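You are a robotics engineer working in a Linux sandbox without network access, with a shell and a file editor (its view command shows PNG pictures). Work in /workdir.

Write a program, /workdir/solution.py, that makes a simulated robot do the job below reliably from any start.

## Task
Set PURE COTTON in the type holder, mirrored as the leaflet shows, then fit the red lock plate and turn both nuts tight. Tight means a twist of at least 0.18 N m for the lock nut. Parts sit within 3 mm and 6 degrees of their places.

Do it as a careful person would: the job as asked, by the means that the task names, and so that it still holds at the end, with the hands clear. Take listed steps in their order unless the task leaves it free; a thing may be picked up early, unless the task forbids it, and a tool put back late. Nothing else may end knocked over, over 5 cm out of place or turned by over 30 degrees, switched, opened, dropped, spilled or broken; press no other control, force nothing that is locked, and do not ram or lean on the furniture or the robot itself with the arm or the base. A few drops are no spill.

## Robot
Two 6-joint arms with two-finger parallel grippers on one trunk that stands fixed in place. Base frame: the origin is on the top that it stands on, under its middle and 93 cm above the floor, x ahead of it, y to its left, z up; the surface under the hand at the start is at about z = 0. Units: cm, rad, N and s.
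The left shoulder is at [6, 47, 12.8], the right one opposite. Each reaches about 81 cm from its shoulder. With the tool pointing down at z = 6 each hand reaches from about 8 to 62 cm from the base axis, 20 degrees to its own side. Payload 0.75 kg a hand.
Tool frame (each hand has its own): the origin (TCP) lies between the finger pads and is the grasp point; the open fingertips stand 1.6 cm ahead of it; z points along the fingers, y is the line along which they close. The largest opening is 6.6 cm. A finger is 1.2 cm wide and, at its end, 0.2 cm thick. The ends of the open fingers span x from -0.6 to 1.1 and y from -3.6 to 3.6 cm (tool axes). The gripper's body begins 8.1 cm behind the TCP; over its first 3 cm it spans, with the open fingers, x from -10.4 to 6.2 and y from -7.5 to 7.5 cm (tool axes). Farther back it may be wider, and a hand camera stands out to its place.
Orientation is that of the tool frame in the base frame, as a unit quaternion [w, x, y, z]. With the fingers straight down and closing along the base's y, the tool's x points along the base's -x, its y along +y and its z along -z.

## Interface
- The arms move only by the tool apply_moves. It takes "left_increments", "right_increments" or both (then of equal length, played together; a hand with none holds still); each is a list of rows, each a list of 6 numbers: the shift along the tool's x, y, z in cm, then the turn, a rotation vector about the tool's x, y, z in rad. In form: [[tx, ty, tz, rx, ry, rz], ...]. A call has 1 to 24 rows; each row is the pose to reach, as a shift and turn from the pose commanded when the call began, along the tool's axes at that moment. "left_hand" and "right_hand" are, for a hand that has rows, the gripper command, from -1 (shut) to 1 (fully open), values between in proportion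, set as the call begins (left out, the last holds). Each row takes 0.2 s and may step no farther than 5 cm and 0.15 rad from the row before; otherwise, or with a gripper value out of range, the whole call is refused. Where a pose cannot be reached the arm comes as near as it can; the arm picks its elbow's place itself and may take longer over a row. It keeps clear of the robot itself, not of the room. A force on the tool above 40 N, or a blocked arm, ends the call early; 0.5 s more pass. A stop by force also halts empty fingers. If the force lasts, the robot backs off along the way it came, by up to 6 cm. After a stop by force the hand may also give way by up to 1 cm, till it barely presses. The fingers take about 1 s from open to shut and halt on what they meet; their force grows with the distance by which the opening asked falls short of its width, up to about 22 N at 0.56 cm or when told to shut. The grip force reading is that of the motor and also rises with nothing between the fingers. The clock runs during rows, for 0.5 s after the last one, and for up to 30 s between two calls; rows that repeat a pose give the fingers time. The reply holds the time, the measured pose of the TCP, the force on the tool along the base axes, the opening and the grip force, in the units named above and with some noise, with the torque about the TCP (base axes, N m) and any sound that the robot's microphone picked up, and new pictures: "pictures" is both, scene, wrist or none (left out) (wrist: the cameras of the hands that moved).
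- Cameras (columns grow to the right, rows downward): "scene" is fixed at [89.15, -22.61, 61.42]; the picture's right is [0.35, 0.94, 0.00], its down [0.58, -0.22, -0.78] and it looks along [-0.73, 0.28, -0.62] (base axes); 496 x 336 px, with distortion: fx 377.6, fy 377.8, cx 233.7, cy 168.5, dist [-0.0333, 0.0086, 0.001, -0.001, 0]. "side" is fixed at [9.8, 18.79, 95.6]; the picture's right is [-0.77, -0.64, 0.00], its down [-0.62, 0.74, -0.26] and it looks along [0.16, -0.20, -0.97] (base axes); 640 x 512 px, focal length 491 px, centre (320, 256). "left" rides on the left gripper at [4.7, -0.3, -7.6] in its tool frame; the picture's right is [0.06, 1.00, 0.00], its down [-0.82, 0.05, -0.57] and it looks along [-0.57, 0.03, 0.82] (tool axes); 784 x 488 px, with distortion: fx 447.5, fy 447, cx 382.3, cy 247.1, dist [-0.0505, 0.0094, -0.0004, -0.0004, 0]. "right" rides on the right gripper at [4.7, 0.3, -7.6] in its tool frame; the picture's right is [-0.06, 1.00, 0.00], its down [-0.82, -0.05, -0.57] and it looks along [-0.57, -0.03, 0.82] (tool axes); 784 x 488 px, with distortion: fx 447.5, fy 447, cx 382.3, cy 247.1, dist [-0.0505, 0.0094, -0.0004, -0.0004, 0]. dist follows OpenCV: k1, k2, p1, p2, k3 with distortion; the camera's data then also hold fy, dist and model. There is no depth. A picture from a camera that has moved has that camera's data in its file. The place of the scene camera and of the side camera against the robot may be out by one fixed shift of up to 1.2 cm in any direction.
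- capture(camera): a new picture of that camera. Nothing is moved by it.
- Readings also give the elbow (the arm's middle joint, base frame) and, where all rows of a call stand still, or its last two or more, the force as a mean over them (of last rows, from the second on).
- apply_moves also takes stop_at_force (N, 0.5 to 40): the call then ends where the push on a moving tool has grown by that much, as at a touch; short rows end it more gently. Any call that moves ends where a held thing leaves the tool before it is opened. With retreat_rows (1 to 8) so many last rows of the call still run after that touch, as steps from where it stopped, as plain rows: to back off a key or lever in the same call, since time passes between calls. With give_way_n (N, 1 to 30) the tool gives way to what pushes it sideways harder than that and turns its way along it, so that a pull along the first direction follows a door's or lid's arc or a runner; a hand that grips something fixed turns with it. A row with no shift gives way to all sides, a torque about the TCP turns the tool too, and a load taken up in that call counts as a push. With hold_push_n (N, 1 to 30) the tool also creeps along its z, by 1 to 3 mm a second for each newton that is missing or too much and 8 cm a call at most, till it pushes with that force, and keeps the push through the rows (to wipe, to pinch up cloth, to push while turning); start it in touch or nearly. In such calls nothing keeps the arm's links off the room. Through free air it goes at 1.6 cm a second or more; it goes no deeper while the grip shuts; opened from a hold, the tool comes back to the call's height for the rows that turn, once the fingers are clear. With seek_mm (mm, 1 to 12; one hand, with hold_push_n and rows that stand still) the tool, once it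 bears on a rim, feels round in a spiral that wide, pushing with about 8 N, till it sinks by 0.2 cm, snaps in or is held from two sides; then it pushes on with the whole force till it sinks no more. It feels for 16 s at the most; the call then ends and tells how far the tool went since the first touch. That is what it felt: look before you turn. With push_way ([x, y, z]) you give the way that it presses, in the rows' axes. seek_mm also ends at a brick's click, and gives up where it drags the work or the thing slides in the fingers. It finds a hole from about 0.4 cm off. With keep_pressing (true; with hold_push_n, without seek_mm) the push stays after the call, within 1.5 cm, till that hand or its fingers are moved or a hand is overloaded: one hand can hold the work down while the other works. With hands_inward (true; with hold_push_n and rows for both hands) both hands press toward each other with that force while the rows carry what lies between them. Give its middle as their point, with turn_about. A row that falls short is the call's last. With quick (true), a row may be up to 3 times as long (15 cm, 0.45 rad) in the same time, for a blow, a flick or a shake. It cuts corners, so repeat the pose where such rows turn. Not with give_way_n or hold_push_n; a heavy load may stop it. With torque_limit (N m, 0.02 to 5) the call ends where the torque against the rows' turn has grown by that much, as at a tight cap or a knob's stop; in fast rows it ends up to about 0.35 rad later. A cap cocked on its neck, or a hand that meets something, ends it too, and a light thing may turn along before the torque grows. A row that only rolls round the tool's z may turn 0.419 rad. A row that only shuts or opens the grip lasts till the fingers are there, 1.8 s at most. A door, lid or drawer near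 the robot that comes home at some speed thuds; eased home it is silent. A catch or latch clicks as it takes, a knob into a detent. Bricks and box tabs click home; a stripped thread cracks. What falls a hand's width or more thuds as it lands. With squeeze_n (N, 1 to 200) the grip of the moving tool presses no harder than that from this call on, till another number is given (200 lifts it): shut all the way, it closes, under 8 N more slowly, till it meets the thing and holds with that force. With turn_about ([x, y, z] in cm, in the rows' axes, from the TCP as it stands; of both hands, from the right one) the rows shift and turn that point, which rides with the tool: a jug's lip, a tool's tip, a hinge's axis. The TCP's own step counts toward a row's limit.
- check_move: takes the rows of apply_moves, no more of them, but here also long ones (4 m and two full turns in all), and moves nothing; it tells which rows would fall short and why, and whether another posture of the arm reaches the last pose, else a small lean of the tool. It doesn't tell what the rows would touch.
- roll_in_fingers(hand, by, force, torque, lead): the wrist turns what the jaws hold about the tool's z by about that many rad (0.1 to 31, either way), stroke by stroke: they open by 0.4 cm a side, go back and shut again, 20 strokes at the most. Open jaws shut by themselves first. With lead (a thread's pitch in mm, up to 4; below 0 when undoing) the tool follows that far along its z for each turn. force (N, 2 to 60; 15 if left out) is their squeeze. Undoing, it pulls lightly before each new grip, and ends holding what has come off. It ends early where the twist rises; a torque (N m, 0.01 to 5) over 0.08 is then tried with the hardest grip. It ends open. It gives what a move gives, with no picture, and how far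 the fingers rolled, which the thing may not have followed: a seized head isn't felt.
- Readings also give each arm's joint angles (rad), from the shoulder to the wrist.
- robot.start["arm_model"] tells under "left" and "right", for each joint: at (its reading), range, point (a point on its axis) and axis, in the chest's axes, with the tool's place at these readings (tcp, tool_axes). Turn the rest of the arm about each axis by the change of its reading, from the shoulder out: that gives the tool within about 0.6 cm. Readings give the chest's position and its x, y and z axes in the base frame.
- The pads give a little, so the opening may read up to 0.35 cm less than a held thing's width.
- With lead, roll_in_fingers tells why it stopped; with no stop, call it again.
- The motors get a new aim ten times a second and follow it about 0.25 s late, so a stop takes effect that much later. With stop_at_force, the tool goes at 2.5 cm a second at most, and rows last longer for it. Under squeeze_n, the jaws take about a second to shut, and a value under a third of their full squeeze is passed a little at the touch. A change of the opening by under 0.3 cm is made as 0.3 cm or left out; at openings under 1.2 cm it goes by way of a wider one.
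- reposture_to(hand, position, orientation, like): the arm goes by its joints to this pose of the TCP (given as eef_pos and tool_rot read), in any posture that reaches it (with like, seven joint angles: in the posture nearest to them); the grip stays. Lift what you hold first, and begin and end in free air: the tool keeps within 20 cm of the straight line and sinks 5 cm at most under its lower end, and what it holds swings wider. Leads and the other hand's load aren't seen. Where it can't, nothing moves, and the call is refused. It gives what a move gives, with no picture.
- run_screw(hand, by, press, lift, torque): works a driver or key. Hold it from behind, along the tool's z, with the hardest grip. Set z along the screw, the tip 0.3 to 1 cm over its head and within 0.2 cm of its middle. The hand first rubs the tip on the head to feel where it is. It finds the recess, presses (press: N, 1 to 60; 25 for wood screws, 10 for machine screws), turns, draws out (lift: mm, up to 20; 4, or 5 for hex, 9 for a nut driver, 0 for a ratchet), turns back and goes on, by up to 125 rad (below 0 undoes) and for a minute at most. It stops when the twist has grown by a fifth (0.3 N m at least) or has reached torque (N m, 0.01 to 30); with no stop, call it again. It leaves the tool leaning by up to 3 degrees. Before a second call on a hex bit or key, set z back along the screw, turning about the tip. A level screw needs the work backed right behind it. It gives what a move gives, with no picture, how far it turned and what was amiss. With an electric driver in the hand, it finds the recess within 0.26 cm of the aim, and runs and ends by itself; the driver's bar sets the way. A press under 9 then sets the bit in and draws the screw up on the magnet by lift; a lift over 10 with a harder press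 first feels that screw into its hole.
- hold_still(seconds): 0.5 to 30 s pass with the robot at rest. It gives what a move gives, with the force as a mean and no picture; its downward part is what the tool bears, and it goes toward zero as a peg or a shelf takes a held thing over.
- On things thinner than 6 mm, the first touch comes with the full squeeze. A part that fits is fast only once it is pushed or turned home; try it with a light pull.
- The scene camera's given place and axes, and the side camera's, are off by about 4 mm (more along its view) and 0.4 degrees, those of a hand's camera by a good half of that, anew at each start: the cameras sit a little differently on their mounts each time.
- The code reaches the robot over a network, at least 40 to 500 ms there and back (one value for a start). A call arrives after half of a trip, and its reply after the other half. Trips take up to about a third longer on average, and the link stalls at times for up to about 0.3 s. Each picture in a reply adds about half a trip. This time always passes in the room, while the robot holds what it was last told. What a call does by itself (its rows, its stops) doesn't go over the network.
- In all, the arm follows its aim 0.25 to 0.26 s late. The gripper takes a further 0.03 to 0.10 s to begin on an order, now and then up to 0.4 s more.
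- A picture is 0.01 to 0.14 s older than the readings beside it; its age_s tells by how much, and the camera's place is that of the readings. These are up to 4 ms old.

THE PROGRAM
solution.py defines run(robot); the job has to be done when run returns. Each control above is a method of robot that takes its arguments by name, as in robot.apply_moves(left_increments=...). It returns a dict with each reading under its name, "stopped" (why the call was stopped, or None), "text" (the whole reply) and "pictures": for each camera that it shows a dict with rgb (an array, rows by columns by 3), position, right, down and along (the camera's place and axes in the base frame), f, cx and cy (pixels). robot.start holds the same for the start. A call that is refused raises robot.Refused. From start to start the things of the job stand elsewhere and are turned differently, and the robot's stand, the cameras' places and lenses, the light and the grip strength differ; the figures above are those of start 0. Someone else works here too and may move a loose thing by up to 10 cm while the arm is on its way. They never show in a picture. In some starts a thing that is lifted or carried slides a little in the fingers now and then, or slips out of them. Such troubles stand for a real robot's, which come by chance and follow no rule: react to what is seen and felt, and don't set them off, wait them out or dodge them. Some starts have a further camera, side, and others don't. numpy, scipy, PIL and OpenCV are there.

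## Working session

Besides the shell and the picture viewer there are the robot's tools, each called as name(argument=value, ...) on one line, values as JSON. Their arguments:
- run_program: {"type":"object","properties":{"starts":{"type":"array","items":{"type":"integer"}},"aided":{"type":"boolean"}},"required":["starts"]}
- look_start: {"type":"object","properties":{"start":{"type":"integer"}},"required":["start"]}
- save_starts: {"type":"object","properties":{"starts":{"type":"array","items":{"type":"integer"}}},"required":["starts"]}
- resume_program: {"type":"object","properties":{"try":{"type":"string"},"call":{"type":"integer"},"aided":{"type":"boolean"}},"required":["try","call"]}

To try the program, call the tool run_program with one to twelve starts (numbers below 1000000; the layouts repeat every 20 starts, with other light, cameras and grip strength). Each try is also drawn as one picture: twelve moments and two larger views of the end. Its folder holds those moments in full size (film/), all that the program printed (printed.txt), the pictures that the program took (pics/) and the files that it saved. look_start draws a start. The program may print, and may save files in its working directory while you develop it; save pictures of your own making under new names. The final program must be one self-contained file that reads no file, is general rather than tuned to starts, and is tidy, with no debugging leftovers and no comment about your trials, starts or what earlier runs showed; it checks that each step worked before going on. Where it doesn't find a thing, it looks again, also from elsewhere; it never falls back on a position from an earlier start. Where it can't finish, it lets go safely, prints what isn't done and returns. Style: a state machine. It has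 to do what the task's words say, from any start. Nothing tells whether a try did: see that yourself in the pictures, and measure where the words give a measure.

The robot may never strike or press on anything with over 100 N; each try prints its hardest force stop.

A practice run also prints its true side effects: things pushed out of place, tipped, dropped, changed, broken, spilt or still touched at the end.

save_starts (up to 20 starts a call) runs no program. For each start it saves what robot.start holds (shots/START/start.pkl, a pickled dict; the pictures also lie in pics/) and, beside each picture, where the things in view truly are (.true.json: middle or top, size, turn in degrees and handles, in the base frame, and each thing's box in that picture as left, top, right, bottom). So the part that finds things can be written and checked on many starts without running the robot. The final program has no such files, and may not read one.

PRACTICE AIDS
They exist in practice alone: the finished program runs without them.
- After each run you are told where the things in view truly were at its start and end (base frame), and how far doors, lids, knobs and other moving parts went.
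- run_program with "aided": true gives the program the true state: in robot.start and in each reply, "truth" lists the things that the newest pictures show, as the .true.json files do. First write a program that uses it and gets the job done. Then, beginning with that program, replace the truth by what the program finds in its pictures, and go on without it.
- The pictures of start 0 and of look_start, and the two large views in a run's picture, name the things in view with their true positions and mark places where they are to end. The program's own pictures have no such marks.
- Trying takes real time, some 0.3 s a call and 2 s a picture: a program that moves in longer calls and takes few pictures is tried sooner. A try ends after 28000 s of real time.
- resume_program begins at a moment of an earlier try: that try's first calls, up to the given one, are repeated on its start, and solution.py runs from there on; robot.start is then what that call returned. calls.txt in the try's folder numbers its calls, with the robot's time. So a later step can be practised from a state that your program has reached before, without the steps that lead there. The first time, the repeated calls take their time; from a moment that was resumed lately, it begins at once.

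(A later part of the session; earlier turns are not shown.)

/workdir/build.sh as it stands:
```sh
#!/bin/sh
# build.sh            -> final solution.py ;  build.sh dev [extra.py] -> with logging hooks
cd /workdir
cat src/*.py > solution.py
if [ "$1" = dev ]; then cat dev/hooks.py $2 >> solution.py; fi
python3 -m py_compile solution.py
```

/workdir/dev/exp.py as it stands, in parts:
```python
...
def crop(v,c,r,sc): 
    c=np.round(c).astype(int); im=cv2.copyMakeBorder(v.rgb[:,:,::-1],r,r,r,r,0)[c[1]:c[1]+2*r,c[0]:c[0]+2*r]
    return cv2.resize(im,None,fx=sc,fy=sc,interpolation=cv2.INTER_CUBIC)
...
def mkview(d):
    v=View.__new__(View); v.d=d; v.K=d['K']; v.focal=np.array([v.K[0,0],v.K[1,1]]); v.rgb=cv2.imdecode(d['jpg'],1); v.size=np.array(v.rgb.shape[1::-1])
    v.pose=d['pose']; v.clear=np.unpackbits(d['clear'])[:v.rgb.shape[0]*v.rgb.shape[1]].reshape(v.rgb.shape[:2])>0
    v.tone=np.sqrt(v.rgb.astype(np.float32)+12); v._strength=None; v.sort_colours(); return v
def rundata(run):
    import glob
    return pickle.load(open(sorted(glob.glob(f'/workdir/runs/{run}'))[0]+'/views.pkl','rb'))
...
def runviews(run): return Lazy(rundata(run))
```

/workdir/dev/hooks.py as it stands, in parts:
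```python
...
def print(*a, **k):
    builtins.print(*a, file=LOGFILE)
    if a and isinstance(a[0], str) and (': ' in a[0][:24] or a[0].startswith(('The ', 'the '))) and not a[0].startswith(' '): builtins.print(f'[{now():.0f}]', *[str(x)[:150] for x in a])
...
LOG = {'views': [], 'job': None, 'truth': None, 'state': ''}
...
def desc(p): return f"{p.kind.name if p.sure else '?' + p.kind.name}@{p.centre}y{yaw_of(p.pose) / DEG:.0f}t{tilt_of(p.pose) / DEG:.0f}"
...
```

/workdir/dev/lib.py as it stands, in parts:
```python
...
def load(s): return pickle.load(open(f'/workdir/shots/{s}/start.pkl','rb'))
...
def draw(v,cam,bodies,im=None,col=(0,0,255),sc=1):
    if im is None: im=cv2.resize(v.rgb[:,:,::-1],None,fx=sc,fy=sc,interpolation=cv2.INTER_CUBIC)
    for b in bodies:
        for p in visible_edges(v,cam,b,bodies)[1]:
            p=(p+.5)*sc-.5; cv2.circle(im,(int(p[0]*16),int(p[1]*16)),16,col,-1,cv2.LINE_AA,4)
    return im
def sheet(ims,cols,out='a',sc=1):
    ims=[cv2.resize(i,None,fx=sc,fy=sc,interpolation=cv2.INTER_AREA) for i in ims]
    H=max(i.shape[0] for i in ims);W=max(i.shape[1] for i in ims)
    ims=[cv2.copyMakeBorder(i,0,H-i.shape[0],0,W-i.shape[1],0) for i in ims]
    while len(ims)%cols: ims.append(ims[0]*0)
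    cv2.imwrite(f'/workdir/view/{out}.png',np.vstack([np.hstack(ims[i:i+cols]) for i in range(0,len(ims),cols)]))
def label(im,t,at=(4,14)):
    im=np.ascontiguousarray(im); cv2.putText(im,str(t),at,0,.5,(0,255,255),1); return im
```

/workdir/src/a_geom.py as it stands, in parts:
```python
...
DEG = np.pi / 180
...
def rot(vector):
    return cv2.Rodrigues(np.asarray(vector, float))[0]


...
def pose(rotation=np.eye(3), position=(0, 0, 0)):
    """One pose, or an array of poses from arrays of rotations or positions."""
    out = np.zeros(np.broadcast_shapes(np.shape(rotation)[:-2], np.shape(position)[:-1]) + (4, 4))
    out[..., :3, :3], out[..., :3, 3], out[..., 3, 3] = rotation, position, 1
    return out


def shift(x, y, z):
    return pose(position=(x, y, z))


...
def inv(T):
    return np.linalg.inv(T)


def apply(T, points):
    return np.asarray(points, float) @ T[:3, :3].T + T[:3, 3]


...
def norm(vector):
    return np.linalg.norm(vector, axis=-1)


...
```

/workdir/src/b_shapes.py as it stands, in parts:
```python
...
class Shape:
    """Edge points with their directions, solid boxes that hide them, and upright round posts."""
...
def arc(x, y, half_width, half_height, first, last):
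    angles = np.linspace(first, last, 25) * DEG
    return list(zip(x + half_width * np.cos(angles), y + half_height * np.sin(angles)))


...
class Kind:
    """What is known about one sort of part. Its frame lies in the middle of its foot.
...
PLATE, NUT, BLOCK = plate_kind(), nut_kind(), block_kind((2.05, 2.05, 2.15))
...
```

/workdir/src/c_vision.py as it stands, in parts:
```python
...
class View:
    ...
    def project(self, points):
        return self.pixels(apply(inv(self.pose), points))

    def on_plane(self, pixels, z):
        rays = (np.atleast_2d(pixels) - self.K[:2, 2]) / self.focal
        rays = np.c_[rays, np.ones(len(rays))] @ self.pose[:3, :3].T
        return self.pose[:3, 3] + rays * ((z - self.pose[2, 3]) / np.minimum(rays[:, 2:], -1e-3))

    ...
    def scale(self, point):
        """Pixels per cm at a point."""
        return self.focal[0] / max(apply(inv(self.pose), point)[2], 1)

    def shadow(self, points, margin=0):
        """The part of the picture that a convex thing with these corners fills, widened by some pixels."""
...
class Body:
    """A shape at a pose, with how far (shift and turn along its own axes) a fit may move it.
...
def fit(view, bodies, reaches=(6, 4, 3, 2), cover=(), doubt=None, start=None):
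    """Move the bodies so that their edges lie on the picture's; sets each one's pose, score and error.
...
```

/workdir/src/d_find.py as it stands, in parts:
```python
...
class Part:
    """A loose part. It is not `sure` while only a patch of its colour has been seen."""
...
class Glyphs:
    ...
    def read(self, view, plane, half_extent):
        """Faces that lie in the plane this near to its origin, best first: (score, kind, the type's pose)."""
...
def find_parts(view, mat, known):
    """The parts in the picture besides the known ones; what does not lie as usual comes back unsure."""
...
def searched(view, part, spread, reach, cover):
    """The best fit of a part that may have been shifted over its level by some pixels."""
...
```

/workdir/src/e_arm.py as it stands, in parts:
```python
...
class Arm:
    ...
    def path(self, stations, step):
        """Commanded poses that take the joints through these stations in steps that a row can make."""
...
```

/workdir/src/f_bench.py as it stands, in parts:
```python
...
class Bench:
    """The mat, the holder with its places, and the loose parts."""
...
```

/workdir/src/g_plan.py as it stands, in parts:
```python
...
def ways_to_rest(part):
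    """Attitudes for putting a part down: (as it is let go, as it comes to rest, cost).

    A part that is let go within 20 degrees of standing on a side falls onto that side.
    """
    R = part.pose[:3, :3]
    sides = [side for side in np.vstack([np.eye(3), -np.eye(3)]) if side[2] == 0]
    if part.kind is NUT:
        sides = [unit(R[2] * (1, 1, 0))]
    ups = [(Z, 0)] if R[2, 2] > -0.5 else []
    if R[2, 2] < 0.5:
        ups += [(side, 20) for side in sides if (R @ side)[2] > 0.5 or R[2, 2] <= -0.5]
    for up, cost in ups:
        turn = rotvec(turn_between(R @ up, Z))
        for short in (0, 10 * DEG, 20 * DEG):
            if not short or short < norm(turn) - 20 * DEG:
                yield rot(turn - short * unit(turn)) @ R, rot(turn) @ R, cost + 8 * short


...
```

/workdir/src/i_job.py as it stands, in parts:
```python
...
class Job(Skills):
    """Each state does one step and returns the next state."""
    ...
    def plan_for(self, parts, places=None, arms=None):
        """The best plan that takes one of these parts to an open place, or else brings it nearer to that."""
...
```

```bash
cd /workdir; python3 - <<'EOF'
p='src/g_plan.py'; s=open(p).read()
s=s.replace("    if part.kind is NUT:\n        sides","    if part.kind is NUT and R[2, 2] > -0.98:\n        sides")
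open(p,'w').write(s)
EOF
cat > dev/flipnut.py <<'EOF'
_lp = list_places
def list_places():
    P = _lp()[-3:]; P[0].after = []; return P
_conf = Bench.confirm
def _confirm(b, view, expected):
    part = _conf(b, view, expected); j = LOG['job']
    if part and part.kind is NUT and j.tries['pick'] in (1, 2):
        part.pose = part.pose @ pose(rot(X * np.pi), NUT.middle) @ shift(*-NUT.middle); print('      flipped', desc(part))
    return part
Bench.confirm = _confirm
_cp = Job.choose_part
def _choose_part(j):
    if j.tries['pick'] == 2:
        odd = [p for p in j.bench.parts if not p.upright and norm(p.centre - j.plan.spot[:3, 3]) < 4 and not j.plan.place]
        if odd and not odd[0].sure:
            j.doubtful = odd[0]; return j.inspect
        if odd:
            j.plan = j.plan_for(odd, []); return j.approach
    return _cp(j)
Job.choose_part = _choose_part
EOF
./build.sh dev dev/flipnut.py
```

```text
(no output)
```

run_program(starts=[102,110], aided=true)

```text
start 102: the program ran to its end; ended at 641 s after 291 calls; force stops 0; side effects: none; picture: runs/027_start102/film.png
truly, at the start (base frame, cm): type holder middle [21.8, 0.4, 2.7], turned 98.0 degrees; diamond type middle [38.2, -7.9, 2.3], turned -51.0 degrees; letter e type middle [31.1, -14.8, 2.3], turned 51.0 degrees; letter r type middle [41.2, -2.2, 2.3], turned 49.0 degrees; letter u type middle [24.7, -13.8, 2.3], turned -61.0 degrees; letter p type middle [49.2, -3.9, 2.3], turned 126.0 degrees; diamond type middle [48.5, -17.4, 2.3], turned -128.0 degrees; letter n type middle [45.5, 0.2, 2.3], turned 80.0 degrees; letter o type middle [46.9, 15.2, 2.3], turned 38.0 degrees; letter t type middle [52.1, -9.2, 2.3], turned 162.0 degrees; letter t type middle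 [34.1, -7.8, 2.3], turned -54.0 degrees; letter o type middle [22.0, -18.1, 2.3], turned 58.0 degrees; letter c type middle [30.7, 18.2, 2.3], turned -70.0 degrees; lock plate middle [36.1, 6.5, 1.6], turned -94.0 degrees; lock nut middle [39.8, 19.2, 1.8], turned 119.0 degrees; lock nut middle [49.4, 21.2, 1.8], turned 128.0 degrees
truly, at the end (base frame, cm): type holder middle [21.9, 0.2, 2.7], turned 97.0 degrees; diamond type middle [38.2, -7.9, 2.3], turned -51.0 degrees; letter e type middle [31.1, -14.8, 2.3], turned 51.0 degrees; letter r type middle [41.2, -2.2, 2.3], turned 49.0 degrees; letter u type middle [24.7, -13.8, 2.3], turned -61.0 degrees; letter p type middle [49.2, -3.9, 2.3], turned 126.0 degrees; diamond type middle [48.5, -17.4, 2.3], turned -128.0 degrees; letter n type middle [45.5, 0.2, 2.3], turned 80.0 degrees; letter o type middle [46.9, 15.2, 2.3], turned 38.0 degrees; letter t type middle [52.1, -9.2, 2.3], turned 162.0 degrees; letter t type middle [34.1, -7.8, 2.3], turned -54.0 degrees; letter o type middle [22.0, -18.1, 2.3], turned 58.0 degrees; letter c type middle [30.7, 18.2, 2.3], turned -70.0 degrees; lock plate middle [21.2, 6.3, 2.6], turned 98.0 degrees; lock nut middle [23.7, 7.7, 3.7], turned -80.0 degrees; lock nut middle [49.4, 21.2, 1.8], turned 128.0 degrees
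[641] Not done: the lock nut is not in its place; the lock nut is not tight.

start 110: the program ran to its end; ended at 1055 s after 439 calls; force stops 0; side effects: none; picture: runs/027_start110/film.png
truly, at the start (base frame, cm): type holder middle [29.0, -4.4, 2.7], turned -90.0 degrees; diamond type middle [17.1, 7.4, 2.3], turned -93.0 degrees; letter e type middle [28.8, -17.6, 2.3], turned 25.0 degrees; letter r type middle [41.5, 9.6, 2.3], turned 143.0 degrees; letter u type middle [39.5, -19.7, 2.3], turned -151.0 degrees; letter p type middle [28.1, 12.8, 2.3], turned -45.0 degrees; diamond type middle [21.5, -2.8, 2.3], turned -68.0 degrees; letter n type middle [45.5, -24.5, 2.3], turned 121.0 degrees; letter o type middle [46.8, 11.2, 2.3], turned -179.0 degrees; letter t type middle [44.6, -9.6, 2.3], turned 114.0 degrees; letter t type middle [18.5, 14.2, 2.3], turned -102.0 degrees; letter o type middle [38.1, -5.4, 2.3], turned 2.0 degrees; letter c type middle [33.5, 12.0, 2.3], turned 122.0 degrees; lock plate middle [45.7, -1.8, 1.6], turned 18.0 degrees; lock nut middle [21.5, -25.7, 1.8], turned 33.0 degrees; lock nut middle [47.5, -13.9, 1.8], turned -153.0 degrees
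truly, at the end (base frame, cm): type holder middle [28.7, -4.7, 2.7], turned -92.0 degrees; diamond type middle [17.1, 7.4, 2.3], turned -93.0 degrees; letter e type middle [28.8, -17.6, 2.3], turned 25.0 degrees; letter r type middle [41.5, 9.6, 2.3], turned 143.0 degrees; letter u type middle [39.5, -19.7, 2.3], turned -151.0 degrees; letter p type middle [28.1, 12.8, 2.3], turned -45.0 degrees; diamond type middle [21.5, -2.8, 2.3], turned -68.0 degrees; letter n type middle [45.5, -24.5, 2.3], turned 121.0 degrees; letter o type middle [46.8, 11.2, 2.3], turned -179.0 degrees; letter t type middle [44.6, -9.6, 2.3], turned 114.0 degrees; letter t type middle [18.5, 14.2, 2.3], turned -102.0 degrees; letter o type middle [38.1, -5.4, 2.3], turned 2.0 degrees; letter c type middle [33.5, 12.0, 2.3], turned 122.0 degrees; lock plate middle [28.5, -10.9, 2.5], turned -92.0 degrees; lock nut middle [31.3, -12.0, 3.6], turned -34.0 degrees; lock nut middle [25.7, -11.8, 3.6], turned -64.0 degrees
[284] pick: the lock nut slipped out of the right hand
[1055] The type is set, the plate is fitted and both nuts are tight.
```

```bash
cd /workdir; for s in 102 110; do echo == $s; grep -v -E "nudge|steer|holder 0|roll|survey|calibrate|\?type@" runs/027_start$s/log.txt | awk '/place lock plate/{f=1} f' | cut -c1-130 | head -90; done
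```

```text
== 102
      place lock plate 0.88 n121 off [-0.   -0.01  0.01  0.01  0.01  0.15]
approach t=120 cpu=11 left
   left lock nut@[39.6  19.59  1.79]y-0t0 -> place tooltilt 0 open 4.5 cost 0.7
   look #29 left t=124
      searched 0.77 n90 moved [ 0.02  0.07  0.22 -0.04  0.03  0.  ]
      confirm lock nut@[39.55 19.53  2.08]y0t0
      flipped lock nut@[39.55 19.53  2.08]y0t180
approach t=124 cpu=11 left
   left lock nut@[39.55 19.53  2.08]y0t180 -> aside [30.71  2.82  2.72] tilt 110 tooltilt 30 open 4.5 cost 27.8
   look #30 left t=127
      searched 0.90 n80 moved [ 0.01  0.02 -0.11  0.06 -0.06 -0.  ]
      confirm lock nut@[39.62 19.58  1.6 ]y-0t0
      flipped lock nut@[39.62 19.58  1.6 ]y-0t180
go_down t=127 cpu=12 left
pick t=135 cpu=12 left
         shut gap 2.35 gf 27.0
put_aside t=138 cpu=12 left
   look #31 left t=143
      load 0.45 n68 vs plan [-0.05  0.15 -0.37  0.4   0.02  0.  ] gap 2.35
   look #32 left t=152
inspect t=152 cpu=12 left
   look #33 left t=155
   look #34 left t=159
      identify 0.81 lock nut@[30.86  2.96  2.47]y-58t89
approach t=159 cpu=16 left
   left lock nut@[30.86  2.96  2.47]y-58t89 -> aside [30.28  0.79  1.42] tilt 20 tooltilt 32 open 4.5 cost 7.5
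   look #35 left t=166
      searched 0.80 n97 moved [-0.13 -0.01  0.07 -1.01  2.01 -0.01]
      confirm lock nut@[30.9   3.02  2.57]y-64t92
      flipped lock nut@[30.9   3.02  2.57]y-64t88
approach t=166 cpu=16 left
   left lock nut@[30.9   3.02  2.57]y-64t88 -> aside [30.69  0.86  1.42] tilt 20 tooltilt 32 open 4.5 cost 6.9
   look #36 left t=170
      searched 0.64 n107 moved [-0.15  0.1  -0.03 -2.46 -3.64 -0.01]
      confirm lock nut@[30.96  2.99  2.79]y-75t84
      flipped lock nut@[30.96  2.99  2.79]y-75t96
approach t=170 cpu=17 left
   left lock nut@[30.96  2.99  2.79]y-75t96 -> aside [30.31  0.64  1.42] tilt 20 tooltilt 41 open 4.5 cost 8.4
   look #37 left t=175
      searched 0.83 n92 moved [ 0.15  0.07  0.16  1.07 -2.13 -0.02]
      confirm lock nut@[31.08  3.07  2.64]y-69t93
      flipped lock nut@[31.08  3.07  2.64]y-69t87
go_down t=175 cpu=18 left
pick t=184 cpu=18 left
         shut gap 2.38 gf 27.2
put_aside t=188 cpu=18 left
   look #38 left t=191
      load 0.81 n68 vs plan [-0.04 -0.01 -0.03  1.03  2.38  0.01] gap 2.38
   look #39 left t=199
approach t=199 cpu=19 left
   left lock nut@[30.64  0.84  1.73]y0t0 -> place tooltilt 0 open 4.5 cost 1.1
   look #40 left t=203
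      searched 0.71 n91 moved [-0.02 -0.01 -0.11  0.12  0.02  0.  ]
      confirm lock nut@[30.54  0.75  1.6 ]y0t0
go_down t=203 cpu=19 left
pick t=209 cpu=19 left
         shut gap 2.35 gf 27.3
set_part t=212 cpu=19 left
   look #41 left t=215
      load 0.74 n56 vs plan [ 0.04  0.02  0.01  0.38 -1.41 -0.  ] gap 2.35
   look #42 left t=219
      load 0.75 n56 vs plan [ 0.06  0.03  0.05  0.49 -1.78 -0.  ] gap 2.35
   look #43 left t=226
      load 0.76 n56 vs plan [ 0.06  0.04  0.05  0.61 -1.99  0.  ] gap 2.35
release t=226 cpu=20 left
   look #44 left t=231
      place lock nut 0.68 n89 off [ 0.04  0.   -0.24 -0.09  0.14  0.  ]
reach_nut t=231 cpu=20 left
   look #45 left t=239
run_nut_down t=241 cpu=21 left
   look #46 left t=243
         shut gap 2.38 gf 27.3
run_nut_down t=254 cpu=21 left
   look #47 left t=258
         shut gap 2.35 gf 26.8
run_nut_down t=267 cpu=21 left
   look #48 left t=271
         shut gap 2.33 gf 27.0
run_nut_down t=281 cpu=21 left
   look #49 left t=284
         shut gap 2.33 gf 27.0
run_nut_down t=295 cpu=21 left
   look #50 left t=299
         shut gap 2.35 gf 27.1
run_nut_down t=309 cpu=22 left
   look #51 left t=313
         shut gap 2.35 gf 27.2
run_nut_down t=323 cpu=22 left
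   look #52 left t=326
         shut gap 2.35 gf 26.9
== 110
      place lock plate 0.89 n93 off [ 0.03  0.    0.   -0.01  0.01  0.03]
approach t=155 cpu=11 right
   right lock nut@[ 22.17 -25.24   1.79]y0t0 -> place tooltilt 0 open 4.5 cost 0.7
   look #28 right t=159
      searched 0.77 n90 moved [-0.1  -0.05  0.28 -0.01  0.3  -0.  ]
      confirm lock nut@[ 22.16 -25.27   2.12]y-0t0
      flipped lock nut@[ 22.16 -25.27   2.12]y-0t180
approach t=159 cpu=11 right
   right lock nut@[ 22.16 -25.27   2.12]y-0t180 -> aside [20.93  3.54  2.72] tilt 110 tooltilt 30 open 4.5 cost 28.8
   look #29 right t=162
      searched 0.88 n78 moved [-0.    0.   -0.03 -0.01 -0.07  0.  ]
      confirm lock nut@[ 22.21 -25.18   1.71]y0t0
      flipped lock nut@[ 22.21 -25.18   1.71]y0t180
go_down t=162 cpu=12 right
pick t=169 cpu=12 right
         shut gap 2.33 gf 32.8
put_aside t=173 cpu=12 right
   look #30 right t=177
      load 0.49 n73 vs plan [ 0.04 -0.01 -0.37 -1.97 11.01  0.  ] gap 2.33
   look #31 right t=187
inspect t=187 cpu=12 right
   look #32 right t=192
   look #33 right t=200
      identify 0.46 lock nut@[21.41 -9.27  2.47]y105t89
   look #34 right t=207
      identify 0.50 lock nut@[21.29 -9.41  2.21]y109t90
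   look #35 right t=214
      identify 0.53 lock nut@[21.27 -9.38  2.34]y101t88
   look #36 right t=225
      identify 0.53 lock nut@[21.29 -9.38  2.34]y-79t89
approach t=225 cpu=31 right
   right lock nut@[ 48.19 -13.23   1.79]y0t0 -> place tooltilt 0 open 4.5 cost 1.1
   look #37 right t=236
      searched 0.75 n90 moved [ 0.04  0.1   0.32  0.28 -0.12 -0.  ]
      confirm lock nut@[ 48.19 -13.22   2.17]y-0t0
      flipped lock nut@[ 48.19 -13.22   2.17]y-0t180
approach t=236 cpu=32 right
   right lock nut@[ 48.19 -13.22   2.17]y-0t180 -> aside [37.79 -9.18  2.72] tilt 110 tooltilt 30 open 4.5 cost 29.1
   look #38 right t=240
      searched 0.93 n78 moved [ 0.   -0.01  0.06  0.12 -0.02  0.  ]
      confirm lock nut@[ 48.14 -13.14   1.88]y-0t0
      flipped lock nut@[ 48.14 -13.14   1.88]y-0t180
go_down t=240 cpu=33 right
pick t=246 cpu=33 right
         shut gap 2.39 gf 33.1
put_aside t=250 cpu=33 right
   look #39 right t=257
      load 0.52 n76 vs plan [ -0.01  -0.05  -0.61 -11.31  -0.01   0.  ] gap 2.39
   look #40 right t=270
approach t=270 cpu=34 right
   right lock nut@[38.89  2.41  1.84]y-0t0 -> place tooltilt 10 open 4.5 cost 1.8
   look #41 right t=273
      searched 0.76 n90 moved [-0.1  -0.07  0.24 -0.1   0.15  0.  ]
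      confirm lock nut@[38.68  2.24  2.09]y-0t0
go_down t=273 cpu=34 right
pick t=280 cpu=34 right
         shut gap 2.33 gf 32.5
      reply: ['stopped in row 6 (right hand): the held thing left the tool; the commanded pose is now the measured one']
pick: the lock nut slipped out of the right hand
recover t=284 cpu=34 right
check_holder t=288 cpu=34 right
   look #42 right t=291
   look #43 right t=294
      place lock plate 0.86 n204 off [ 0.08 -0.    0.01 -0.01  0.04  0.08]
   look #44 right t=298
   look #45 right t=301
   look #46 right t=305
   look #47 right t=309
   look #48 right t=312
   look #49 right t=315
   look #50 right t=318
   look #51 right t=322
   look #52 right t=326
   look #53 left t=334
   look #54 left t=337
   look #55 left t=341
   look #56 left t=344
   look #57 left t=356
   mat [33. -4.] 0.0 parts 18
      O@[47.42 12.    2.27]y2t0
      R@[42.1  10.32  2.27]y144t0
      E@[ 29.47 -17.12   2.27]y26t0
      U@[ 40.13 -19.12   2.27]y-150t0
      O@[38.67 -4.78  2.29]y2t0
      P@[28.53 13.41  2.27]y-44t0
      diamond@[21.83 -2.32  2.21]y112t0
      diamond@[17.32  7.88  2.23]y89t0
      C@[33.7  12.63  2.28]y123t0
      lock nut@[38.44  2.21  1.77]y0t0
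      N@[ 46.46 -23.95   2.27]y121t0
```

```bash
cd /workdir/dev; cat zoom.py show.py nutlog.py; cat > t62.py <<'EOF'
from exp import *
ims=[]
for run,idx,p in (('027_start102',(30,33,34,35,37,39,40,41,44,46),None),('027_start110',(29,31,32,33,34,35,36,40,41),None)):
    V=runviews(run)
    for i in idx:
        v=V[i]; T=[t for t in v.d['truth'] or [] if 'nut' in t['name']]
        if not T: continue
        t=min(T,key=lambda t:norm(np.array(t['centre'])-v.pose[:3,3])); c=v.project(np.array(t['centre']))
        r=int(2.3*v.scale(np.array(t['centre'])))
        if abs(c-v.size/2).max()>400: continue
        im=crop(v,np.clip(c,0,v.size-1),r,130/r); ims.append(label(im,f"{run[-3:]}#{i} tilt {t['tilt']:.0f}"))
sheet(ims,6)
EOF
python3 t62.py; grep -v -E "nudge|steer|holder 0" ../runs/027_start102/log.txt | awk '/t=323/{f=1} f' | grep -E "roll [0-9]|tighten|Not" | head -40
```

```text
from exp import *
# zoom.py RUN i j k ... : the held part with its fit, enlarged
V=runviews(sys.argv[1]); ims=[]
KINDS={**TYPES,'lock plate':PLATE,'lock nut':NUT,'type':BLOCK}
for i in map(int,sys.argv[2:]):
    v=V[i]; d=v.d; B=[]
    if 'seen_load' in d: B.append(Body(KINDS[d['load'][0]].shape,inv(d['mount'])@d['seen_load'],held=True))
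    if 'seen_holder' in d: B.append(Body(HOLDER,d['seen_holder'])); B+=[Body(KINDS[n].shape,d['seen_holder']@T) for n,T,f in d['places'] if f]
    im=draw(v,v.pose,B,sc=3,col=(255,0,255))
    ims.append(label(im[0:720,800:1520],f"#{i} {d['state']} t={d['time']:.0f}"))
sheet(ims,2)
from exp import *
# show.py RUN i j k ... : views with the known parts drawn
V=runviews(sys.argv[1]); ims=[]
KINDS={**TYPES,'lock plate':PLATE,'lock nut':NUT,'type':BLOCK}
for i in map(int,sys.argv[2:]):
    v=V[i]; d=v.d; B=[Body(KINDS[n].shape,T) for n,T,s in d['parts'] if s]
    if 'seen_load' in d: B.append(Body(KINDS[d['load'][0]].shape,inv(d['mount'])@d['seen_load'],held=True))
    if 'seen_holder' in d: B.append(Body(HOLDER,d['seen_holder']))
    im=v.rgb[:,:,::-1].copy()
    for b in B:
        for p in visible_edges(v,v.pose,b,B)[1]: im[int(round(p[1])),int(round(p[0]))]=(255,0,255)
    ims.append(label(im,f"#{i} {d['state']} t={d['time']:.0f}"))
sheet(ims,2 if len(ims)<5 else 3,sc=1 if len(ims)<5 else .7)
import pickle,sys,glob,numpy as np
for run in sys.argv[1:]:
    V=pickle.load(open(glob.glob(f'/workdir/runs/{run}')[0]+'/views.pkl','rb'))
    for i,d in enumerate(V):
        if d['state'] in('reach_nut','run_nut_down','tighten_nut') or i>len(V)-4:
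            T=d['truth'] or []; h=next((t for t in T if 'holder' in t['name']),None)
            print(run,i,d['state'],round(d['time']),h and h['yaw'],[(t['centre'],t['yaw']) for t in T if 'nut' in t['name']])
         roll 5.20 -> None q5 -2.60 twist -0.02 gap 2.35 z 5.37 t=335
         roll 5.20 -> None q5 -2.60 twist 0.08 gap 2.33 z 5.40 t=348
         roll 5.20 -> None q5 -2.60 twist -0.02 gap 2.35 z 5.40 t=360
         roll 5.20 -> None q5 -2.60 twist 0.08 gap 2.33 z 5.40 t=373
         roll 5.20 -> None q5 -2.60 twist 0.05 gap 2.33 z 5.40 t=385
         roll 5.20 -> None q5 -2.60 twist -0.04 gap 2.33 z 5.40 t=398
         roll 5.20 -> None q5 -2.60 twist -0.03 gap 2.35 z 5.45 t=413
         roll 5.20 -> None q5 -2.60 twist 0.03 gap 2.35 z 5.40 t=425
         roll 5.20 -> None q5 -2.60 twist -0.03 gap 2.33 z 5.40 t=438
         roll 5.20 -> None q5 -2.60 twist 0.03 gap 2.33 z 5.45 t=452
         roll 5.20 -> None q5 -2.60 twist -0.04 gap 2.33 z 5.40 t=465
         roll 5.20 -> None q5 -2.60 twist 0.05 gap 2.35 z 5.40 t=477
         roll 5.20 -> None q5 -2.60 twist 0.07 gap 2.35 z 5.45 t=489
         roll 5.20 -> None q5 -2.60 twist 0.06 gap 2.35 z 5.48 t=502
         roll 5.20 -> None q5 -2.60 twist 0.05 gap 2.38 z 5.40 t=514
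         roll 5.20 -> None q5 -2.60 twist 0.06 gap 2.38 z 5.40 t=527
         roll 5.20 -> None q5 -2.60 twist 0.06 gap 2.38 z 5.40 t=539
         roll 5.20 -> None q5 -2.60 twist 0.02 gap 2.38 z 5.40 t=552
         roll 5.20 -> None q5 -2.60 twist 0.04 gap 2.38 z 5.45 t=566
         roll 5.20 -> None q5 -2.60 twist -0.03 gap 2.35 z 5.40 t=579
         roll 5.20 -> None q5 -2.60 twist -0.02 gap 2.33 z 5.45 t=592
         roll 5.20 -> None q5 -2.60 twist 0.04 gap 2.33 z 5.45 t=604
         roll 5.20 -> None q5 -2.60 twist -0.03 gap 2.33 z 5.45 t=617
         roll 5.20 -> None q5 -2.60 twist -0.03 gap 2.33 z 5.40 t=629
Not done: the lock nut is not in its place; the lock nut is not tight.
```

View /workdir/view/a.png

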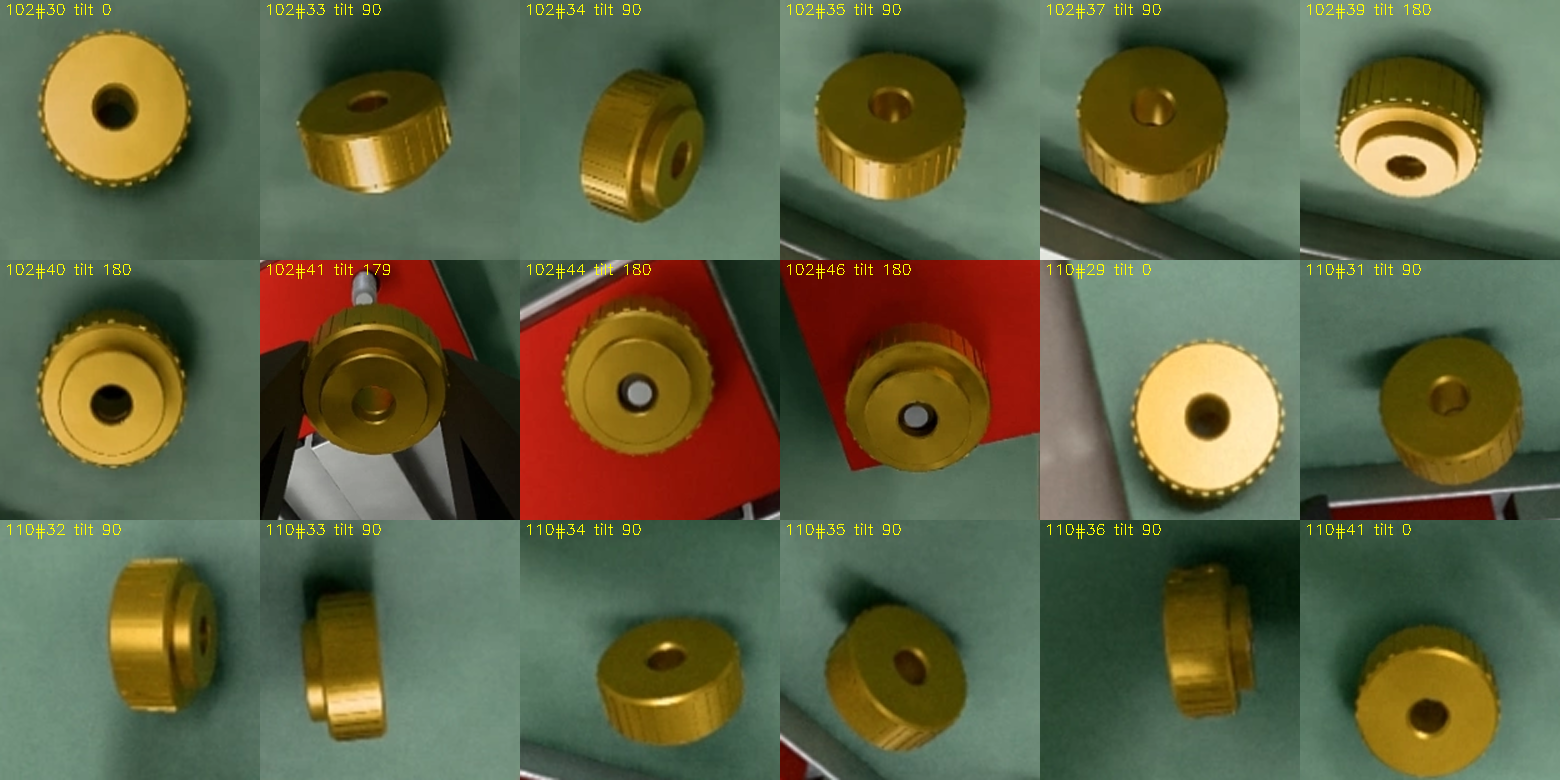

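```bash
cd /workdir/dev; sed -n 110,235p ../src/c_vision.py; cat t49.py | head -50
```

```text
    """

    def __init__(self, shape, T, spread=None, held=False):
        self.shape, self.pose, self.held = shape, T.copy(), held
        self.spread = np.maximum(np.zeros(6) if spread is None else spread, 1e-5)
        self.score, self.count, self.error = 0., 0, np.zeros(6)

    def in_camera(self, camera):
        return self.pose if self.held else inv(camera) @ self.pose


def blocked(eye, points, boxes):
    rays = points - eye
    rays = np.where(abs(rays) < 1e-9, 1e-9, rays)
    out = np.zeros(len(points), bool)
    for low, high in boxes:
        a, b = (np.add(low, 0.015) - eye) / rays, (np.subtract(high, 0.015) - eye) / rays
        out |= np.maximum(np.minimum(a, b).max(1), 0) < np.minimum(np.maximum(a, b).min(1), 1)
    return out


def visible_edges(view, camera, body, others):
    """The body's edge points that the camera can see: own coordinates, pixels and picture normals."""
    T = body.in_camera(camera)
    eye = inv(T)[:3, 3]
    points, tangents = body.shape.outline(eye)
    seen = apply(T, points)
    pixels = view.pixels(seen)
    along = view.pixels(seen + 0.01 * tangents @ T[:3, :3].T) - pixels
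    good = (seen[:, 2] > 2) & view.sees(pixels) & (norm(along) * seen[:, 2] > 0.002 * view.focal[0])
    good &= ~blocked(eye, points, body.shape.boxes)
    for other in others:
        if other is not body and good.any():
            back = inv(other.in_camera(camera))
            good[good] = ~blocked(back[:3, 3], apply(back, seen[good]), other.shape.cover)
    along = unit(along[good])
    return points[good], pixels[good], np.c_[along[:, 1], -along[:, 0]]


def fit(view, bodies, reaches=(6, 4, 3, 2), cover=(), doubt=None, start=None):
    """Move the bodies so that their edges lie on the picture's; sets each one's pose, score and error.

    With `doubt`, the covariance of the view's pose, the camera moves too, beginning at `start`.
    Returns the camera's pose and the information matrix of that pose which the picture gave.
    """
    camera = view.pose if start is None else start
    prior = np.diag(np.concatenate([np.full(6, 1e-5)] + [b.spread for b in bodies]) ** -2.)
    if doubt is not None:
        prior[:6, :6] = np.linalg.inv(doubt)
    moved = np.r_[pose_to_twist(inv(view.pose) @ camera), np.zeros(6 * len(bodies))]
    info = np.zeros_like(prior)
    everything = list(bodies) + list(cover)
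    for reach in reaches:
        matches = []
        for body in bodies:
            points, pixels, normals = visible_edges(view, camera, body, everything)
            body.count = len(points)
            offset, strength = view.find_edges(pixels, normals, reach) if len(points) else (np.zeros(0), np.zeros(0))
            weight = np.clip((strength - 0.2) / 0.5, 0, 1)
            matches.append((points, pixels + offset[:, None] * normals, normals, weight))
        for _ in range(3):
            info[:] = 0
            pull = np.zeros(len(prior))
            for k, (body, (points, targets, normals, weight)) in enumerate(zip(bodies, matches)):
                T = body.in_camera(camera)
                seen = apply(T, points)
                miss = ((view.pixels(seen) - targets) * normals).sum(1)
                slope = normals * view.focal / seen[:, 2:]
                slope = np.c_[slope, -(slope * seen[:, :2]).sum(1) / seen[:, 2]]
                own = slope @ T[:3, :3]
                J = np.c_[-slope, -np.cross(seen, slope), own, np.cross(points, own)]
                if body.held:
                    J[:, :6] = 0
                scale = max(0.6, reach / 4)
                w = weight / (1 + (miss / scale) ** 2) / (3 * scale) ** 2
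                at = np.r_[:6, 6 * k + 6:6 * k + 12]
                info[np.ix_(at, at)] += J.T @ (J * w[:, None])
                pull[at] += J.T @ (w * miss)
                body.score = float((weight * np.exp(-0.5 * (miss / 1.1) ** 2)).sum() / max(len(points), 8))
            step = -np.linalg.solve(info + prior, pull + prior @ moved)
            moved += step
            camera = camera @ twist_to_pose(step[:6])
            for k, body in enumerate(bodies):
                body.pose = body.pose @ twist_to_pose(step[6 * k + 6:6 * k + 12])
    covariance = np.linalg.inv(info + prior)
    for k, body in enumerate(bodies):
        body.error = np.sqrt(np.diag(covariance))[6 * k + 6:6 * k + 12]
    return camera, np.linalg.inv(covariance[:6, :6]) - prior[:6, :6]


def best_shifts(view, pixels, normals, reach, rolls=(0,), keep=3):
    """The rolls (about the picture's centre) and shifts that put most of these edge points on edges."""
    maps = view.edge_maps()
    steps = np.arange(-(reach // 3), reach // 3 + 1) * 3.
    grid = np.stack(np.meshgrid(steps, steps), -1).reshape(-1, 2)
    found = []
    for roll in rolls:
        turn = rot(Z * roll)[:2, :2]
        bins = np.round((np.arctan2(normals[:, 1], normals[:, 0]) + roll) / (np.pi / 8)).astype(int) % 8
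        moved = (pixels - view.K[:2, 2]) @ turn.T + view.K[:2, 2] + grid[:, None]
        at = np.clip(np.round(moved / 2), 0, np.array(maps.shape[:0:-1]) - 1).astype(int)
        score = np.where(view.sees(moved), maps[bins, at[..., 1], at[..., 0]], 0.15).mean(1)
        table = score.reshape(len(steps), -1).astype(np.float32)
        for i in np.flatnonzero(table == cv2.dilate(table, np.ones((3, 3)))):
            found.append((score[i], roll, grid[i]))
    return sorted(found, key=lambda f: -f[0])[:keep]


def camera_guesses(view, bodies, reach, rolls=(0,), keep=3, cover=()):
    """Camera poses, turned a little from the view's, under which the bodies' edges meet the picture's."""
    edges = [visible_edges(view, view.pose, body, list(bodies) + list(cover)) for body in bodies]
    pixels, normals = np.vstack([e[1] for e in edges]), np.vstack([e[2] for e in edges])
    if len(pixels) < 8:
        return [view.pose]
    every = max(1, len(pixels) // 200)
    middle = pixels.mean(0) - view.K[:2, 2]
    out = []
    for _, roll, by in best_shifts(view, pixels[::every], normals[::every], reach, rolls, keep):
        rolled = rot(Z * roll)[:2, :2] @ middle
        turn = turn_between(unit(np.r_[rolled / view.focal, 1]), unit(np.r_[(rolled + by) / view.focal, 1]))
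        out.append(view.pose @ pose((turn @ rot(Z * roll)).T))
    return out


from exp import *
import glob,os
if not os.path.exists('/tmp/nutviews.pkl'):
    items=[]
    for run in sorted(glob.glob('/workdir/runs/02[234]_*')):
        V=rundata(os.path.basename(run)); first=None
        for i,v in enumerate(V):
            d=v
            if d['state']=='approach': first=None
            if d['load'] and d['load'][0]=='lock nut' and d['state']=='set_part' and 'seen_holder' in d and d['truth']:
                if first is None: first=d['load'][1]
                h=[t for t in d['truth'] if 'holder' in t['name']]; n=[t for t in d['truth'] if 'nut' in t['name']]
                if not h or not n: continue
                n=min(n,key=lambda t:norm(t['centre']-apply(d['tool'],TIP))); h=h[0]
                HT=flat_pose(*h['centre'][:2],MAT_TOP,h['yaw']*DEG)
                items.append((run[-12:],i,v,first,apply(inv(HT),n['centre']),n['tilt']))
    pickle.dump(items,open('/tmp/nutviews.pkl','wb'))
items=[(a,b,mkview(c),*r) for a,b,c,*r in pickle.load(open('/tmp/nutviews.pkl','rb'))]
def model(rings,r=1.24,z2=1.22):
    body=[((-x,-y,.33),(x,y,z2)) for x,y in arc(0,0,r-.02,r-.02,0,90)[2::4]]
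    top=[((-x,-y,z2),(x,y,1.3)) for x,y in arc(0,0,rings[0][1]-.02,rings[0][1]-.02,0,90)[2::4]]
    return Shape([],body+top,[(Z*z,q,n) for z,q,n in rings],[(0,0,r,.43,1.05)])
M={'two':model([(1.3,1.17,40),(1.22,1.26,40),(.33,1.25,40),(1.3,.40,16),(0,.89,28)]),
'two2':model([(1.3,1.18,40),(1.21,1.27,40),(.33,1.25,40),(1.3,.40,16),(0,.89,28)],z2=1.21),
'two3':model([(1.3,1.17,40),(1.18,1.27,40),(.33,1.25,40),(1.3,.36,16),(0,.89,28)],z2=1.18),
 'mid':model([(1.3,1.21,40),(.33,1.24,40),(1.3,.37,16),(0,.89,28)]),
 }
for name,sh in M.items():
  for sw in (.03,):
    R=[]
    for run,i,v,first,true,tilt in items:
        d=v.d; closing=abs(first[1,:3]); b=Body(sh,inv(d['mount'])@first,np.r_[.3-.22*closing,.02+(sw-.02)*closing],held=True)
        fit(v,[b],(12,7,4,2,2)); fit(v,[b],(12,7,4,2,2))
        T=inv(d['seen_holder'])@v.pose@b.pose; tool=inv(d['seen_holder'])@d['tool']; ax=unit(tool[:3,0]*(1,1,0))
        e=apply(T,NUT.middle)-true
        R.append((b.score,e@ax,e@np.cross(Z,ax),e[2],tilt_of(T)/DEG-tilt))
    R=np.array(R); R=R[R[:,0]>.4]; print(name,sw,len(R),'mean',R.mean(0).round(3),'sd',R.std(0).round(3),'max',abs(R).max(0))
```

```bash
cd /workdir/dev; cat > t63.py <<'EOF'
from exp import *
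import glob,os
if not os.path.exists('/tmp/loose.pkl') or len(sys.argv)>1:
    items=[]
    for run in sorted(glob.glob('/workdir/runs/02[3-9]_*')):
        D=rundata(os.path.basename(run)); n0=0
        for i,d in enumerate(D):
            if not d['truth'] or i<6 or d['load']: continue
            for t in d['truth']:
                if 'nut' in t['name'] and t['centre'][2]<1.9 and (t['tilt']<3 or t['tilt']>177):
                    c=apply(inv(d['pose']),t['centre']); px=d['K']@c/c[2]
                    close=norm(c)<22
                    if 30<px[0]<750 and 30<px[1]<450 and (close or t['tilt']>90 or d['state']=='survey' and n0<5):
                        n0+=not close
                        items.append((run[-12:],i,{k:d[k] for k in('jpg','K','pose','clear','state','mat')},np.array(t['centre']),t['tilt']))
    pickle.dump(items,open('/tmp/loose.pkl','wb'))
items=pickle.load(open('/tmp/loose.pkl','rb')); print(len(items))
FLIP=shift(*NUT.middle)@pose(rot(X*np.pi))@shift(*-NUT.middle)
def model(radius=1.24,height=1.3,collar=.89,ch=.33,root=True,hole=True):
    body, foot = ([((-x, -y, low), (x, y, height)) for x, y in arc(0, 0, r - 0.04, r - 0.04, 0, 90)[2::4]] for r, low in ((radius, ch), (collar, 0)))
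    rings = [(Z * height, radius - 0.03, 40), (Z * ch, radius, 40), (Z * height, 0.37, 16), (Z * 0, collar, 28)]+[(Z*0,.37,16)]*hole+[(Z*(ch-.02),collar,28)]*root
    return Shape([], body + foot[1::3], rings, [(0, 0, radius, ch + 0.1, height - 0.25)], body)
if __name__=='__main__':
  M={'old':NUT.shape,'hole':model(root=False),'root':model()}
  RING=Shape(rings=[(Z*1.3,.87,28)])
  R=[]
  for run,i,d,c,tilt in items:
    v=mkview(d)
    if v.shadow(apply(shift(*c-NUT.middle),NUT.hull))[~v.clear].any(): continue
    P=[p for p in find_parts(v,d['mat'],[]) if norm(v.project(p.centre)-v.project(c))<1.5*v.scale(c)]
    if not P: continue
    T=shift(*v.on_plane(v.project(P[0].centre),c[2])[0]-NUT.middle); row=[tilt,norm(c-v.pose[:3,3]),P[0].sure]
    for n,sh in M.items():
        a=Body(sh,T,np.array([.4,.4,.2,.01,.01,0])); fit(v,[a],(10,6,3,2)); b=Body(sh,a.pose@FLIP,np.array([.4,.4,.2,.01,.01,0])); fit(v,[b],(6,4,3,2)); row+=[a.score,b.score]
    r=Body(RING,b.pose@FLIP,np.array([.05,.05,.05,0,0,0])); fit(v,[r],(2,2)); row.append(r.score)
    R.append(row)
    if tilt>90 or row[-1]>.3: print(run,i,d['state'],np.array(row))
  R=np.array(R)
  for nm,k in(('close',R[:,1]<22),('far',R[:,1]>=22)):
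    U=R[(R[:,0]<90)&k]; print(nm,len(U),'sure',U[:,2].mean())
    for j,n in enumerate(M): print('  ',n,'up',np.percentile(U[:,3+2*j],(0,5,50)),'flip-up',np.percentile(U[:,4+2*j]-U[:,3+2*j],(50,95,100)))
    print('   ring',np.percentile(U[:,-1],(50,95,99,100)))
EOF
python3 t63.py
```

```text
386
024_start128 133 approach [ 0.   21.25  1.    0.76  0.45  0.76  0.46  0.76  0.47  0.41]
027_start102 39 put_aside [180.    15.29   1.     0.71   0.53   0.71   0.45   0.71   0.45   0.6 ]
027_start102 40 approach [180.    15.18   1.     0.72   0.8    0.72   0.77   0.72   0.74   0.95]
close 160 sure 0.93125
   old up [0.14 0.65 0.76] flip-up [-0.17 -0.03  0.04]
   hole up [0.14 0.65 0.76] flip-up [-0.23 -0.09  0.01]
   root up [0.14 0.65 0.76] flip-up [-0.35 -0.18  0.02]
   ring [0.03 0.19 0.24 0.41]
far 74 sure 0.972972972972973
   old up [0.49 0.73 0.8 ] flip-up [-0.16 -0.08  0.02]
   hole up [0.49 0.73 0.8 ] flip-up [-0.17 -0.09 -0.06]
   root up [0.49 0.73 0.8 ] flip-up [-0.28 -0.18 -0.12]
   ring [0.03 0.15 0.23 0.24]
```

```bash
cd /workdir/dev; cat > t64.py <<'EOF'
from exp import *
from t63 import model,FLIP
ims=[]
sh=model()
for run,idx in (('027_start102',(33,34,35,37,39,40,44,46)),('027_start110',(31,32,33,34,35,36))):
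    V=runviews(run)
    for i in idx:
        v=V[i]; T=[t for t in v.d['truth'] or [] if 'nut' in t['name']]
        t=min(T,key=lambda t:norm(np.array(t['centre'])-v.pose[:3,3])); c0=np.array(t['centre']); best=None
        Rs=[rot(X*np.pi)] if t['tilt']>170 else [rot(Z*a*DEG)@rot(X*np.pi/2) for a in range(0,360,15)]
        for R in Rs:
            b=searched(v,Part(Kind('n',NUT.size,sh,NUT.hull,[]),pose(R,c0)@shift(*-NUT.middle)),np.array([.3,.3,.3,.05,.05,0]),24,[])
            if best is None or b.score>best.score: best=b
        c=v.project(apply(best.pose,NUT.middle)); r=int(1.9*v.scale(c0)); sc=170/r
        im=draw(v,v.pose,[best],sc=sc,col=(255,0,255)); cc=np.int32(c*sc); im=cv2.copyMakeBorder(im,170,170,170,170,0)[cc[1]:cc[1]+340,cc[0]:cc[0]+340]
        ims.append(label(im,f"{run[-3:]}#{i} {best.score:.2f}"))
sheet(ims,5)
EOF
python3 t64.py
```

```text
386
```

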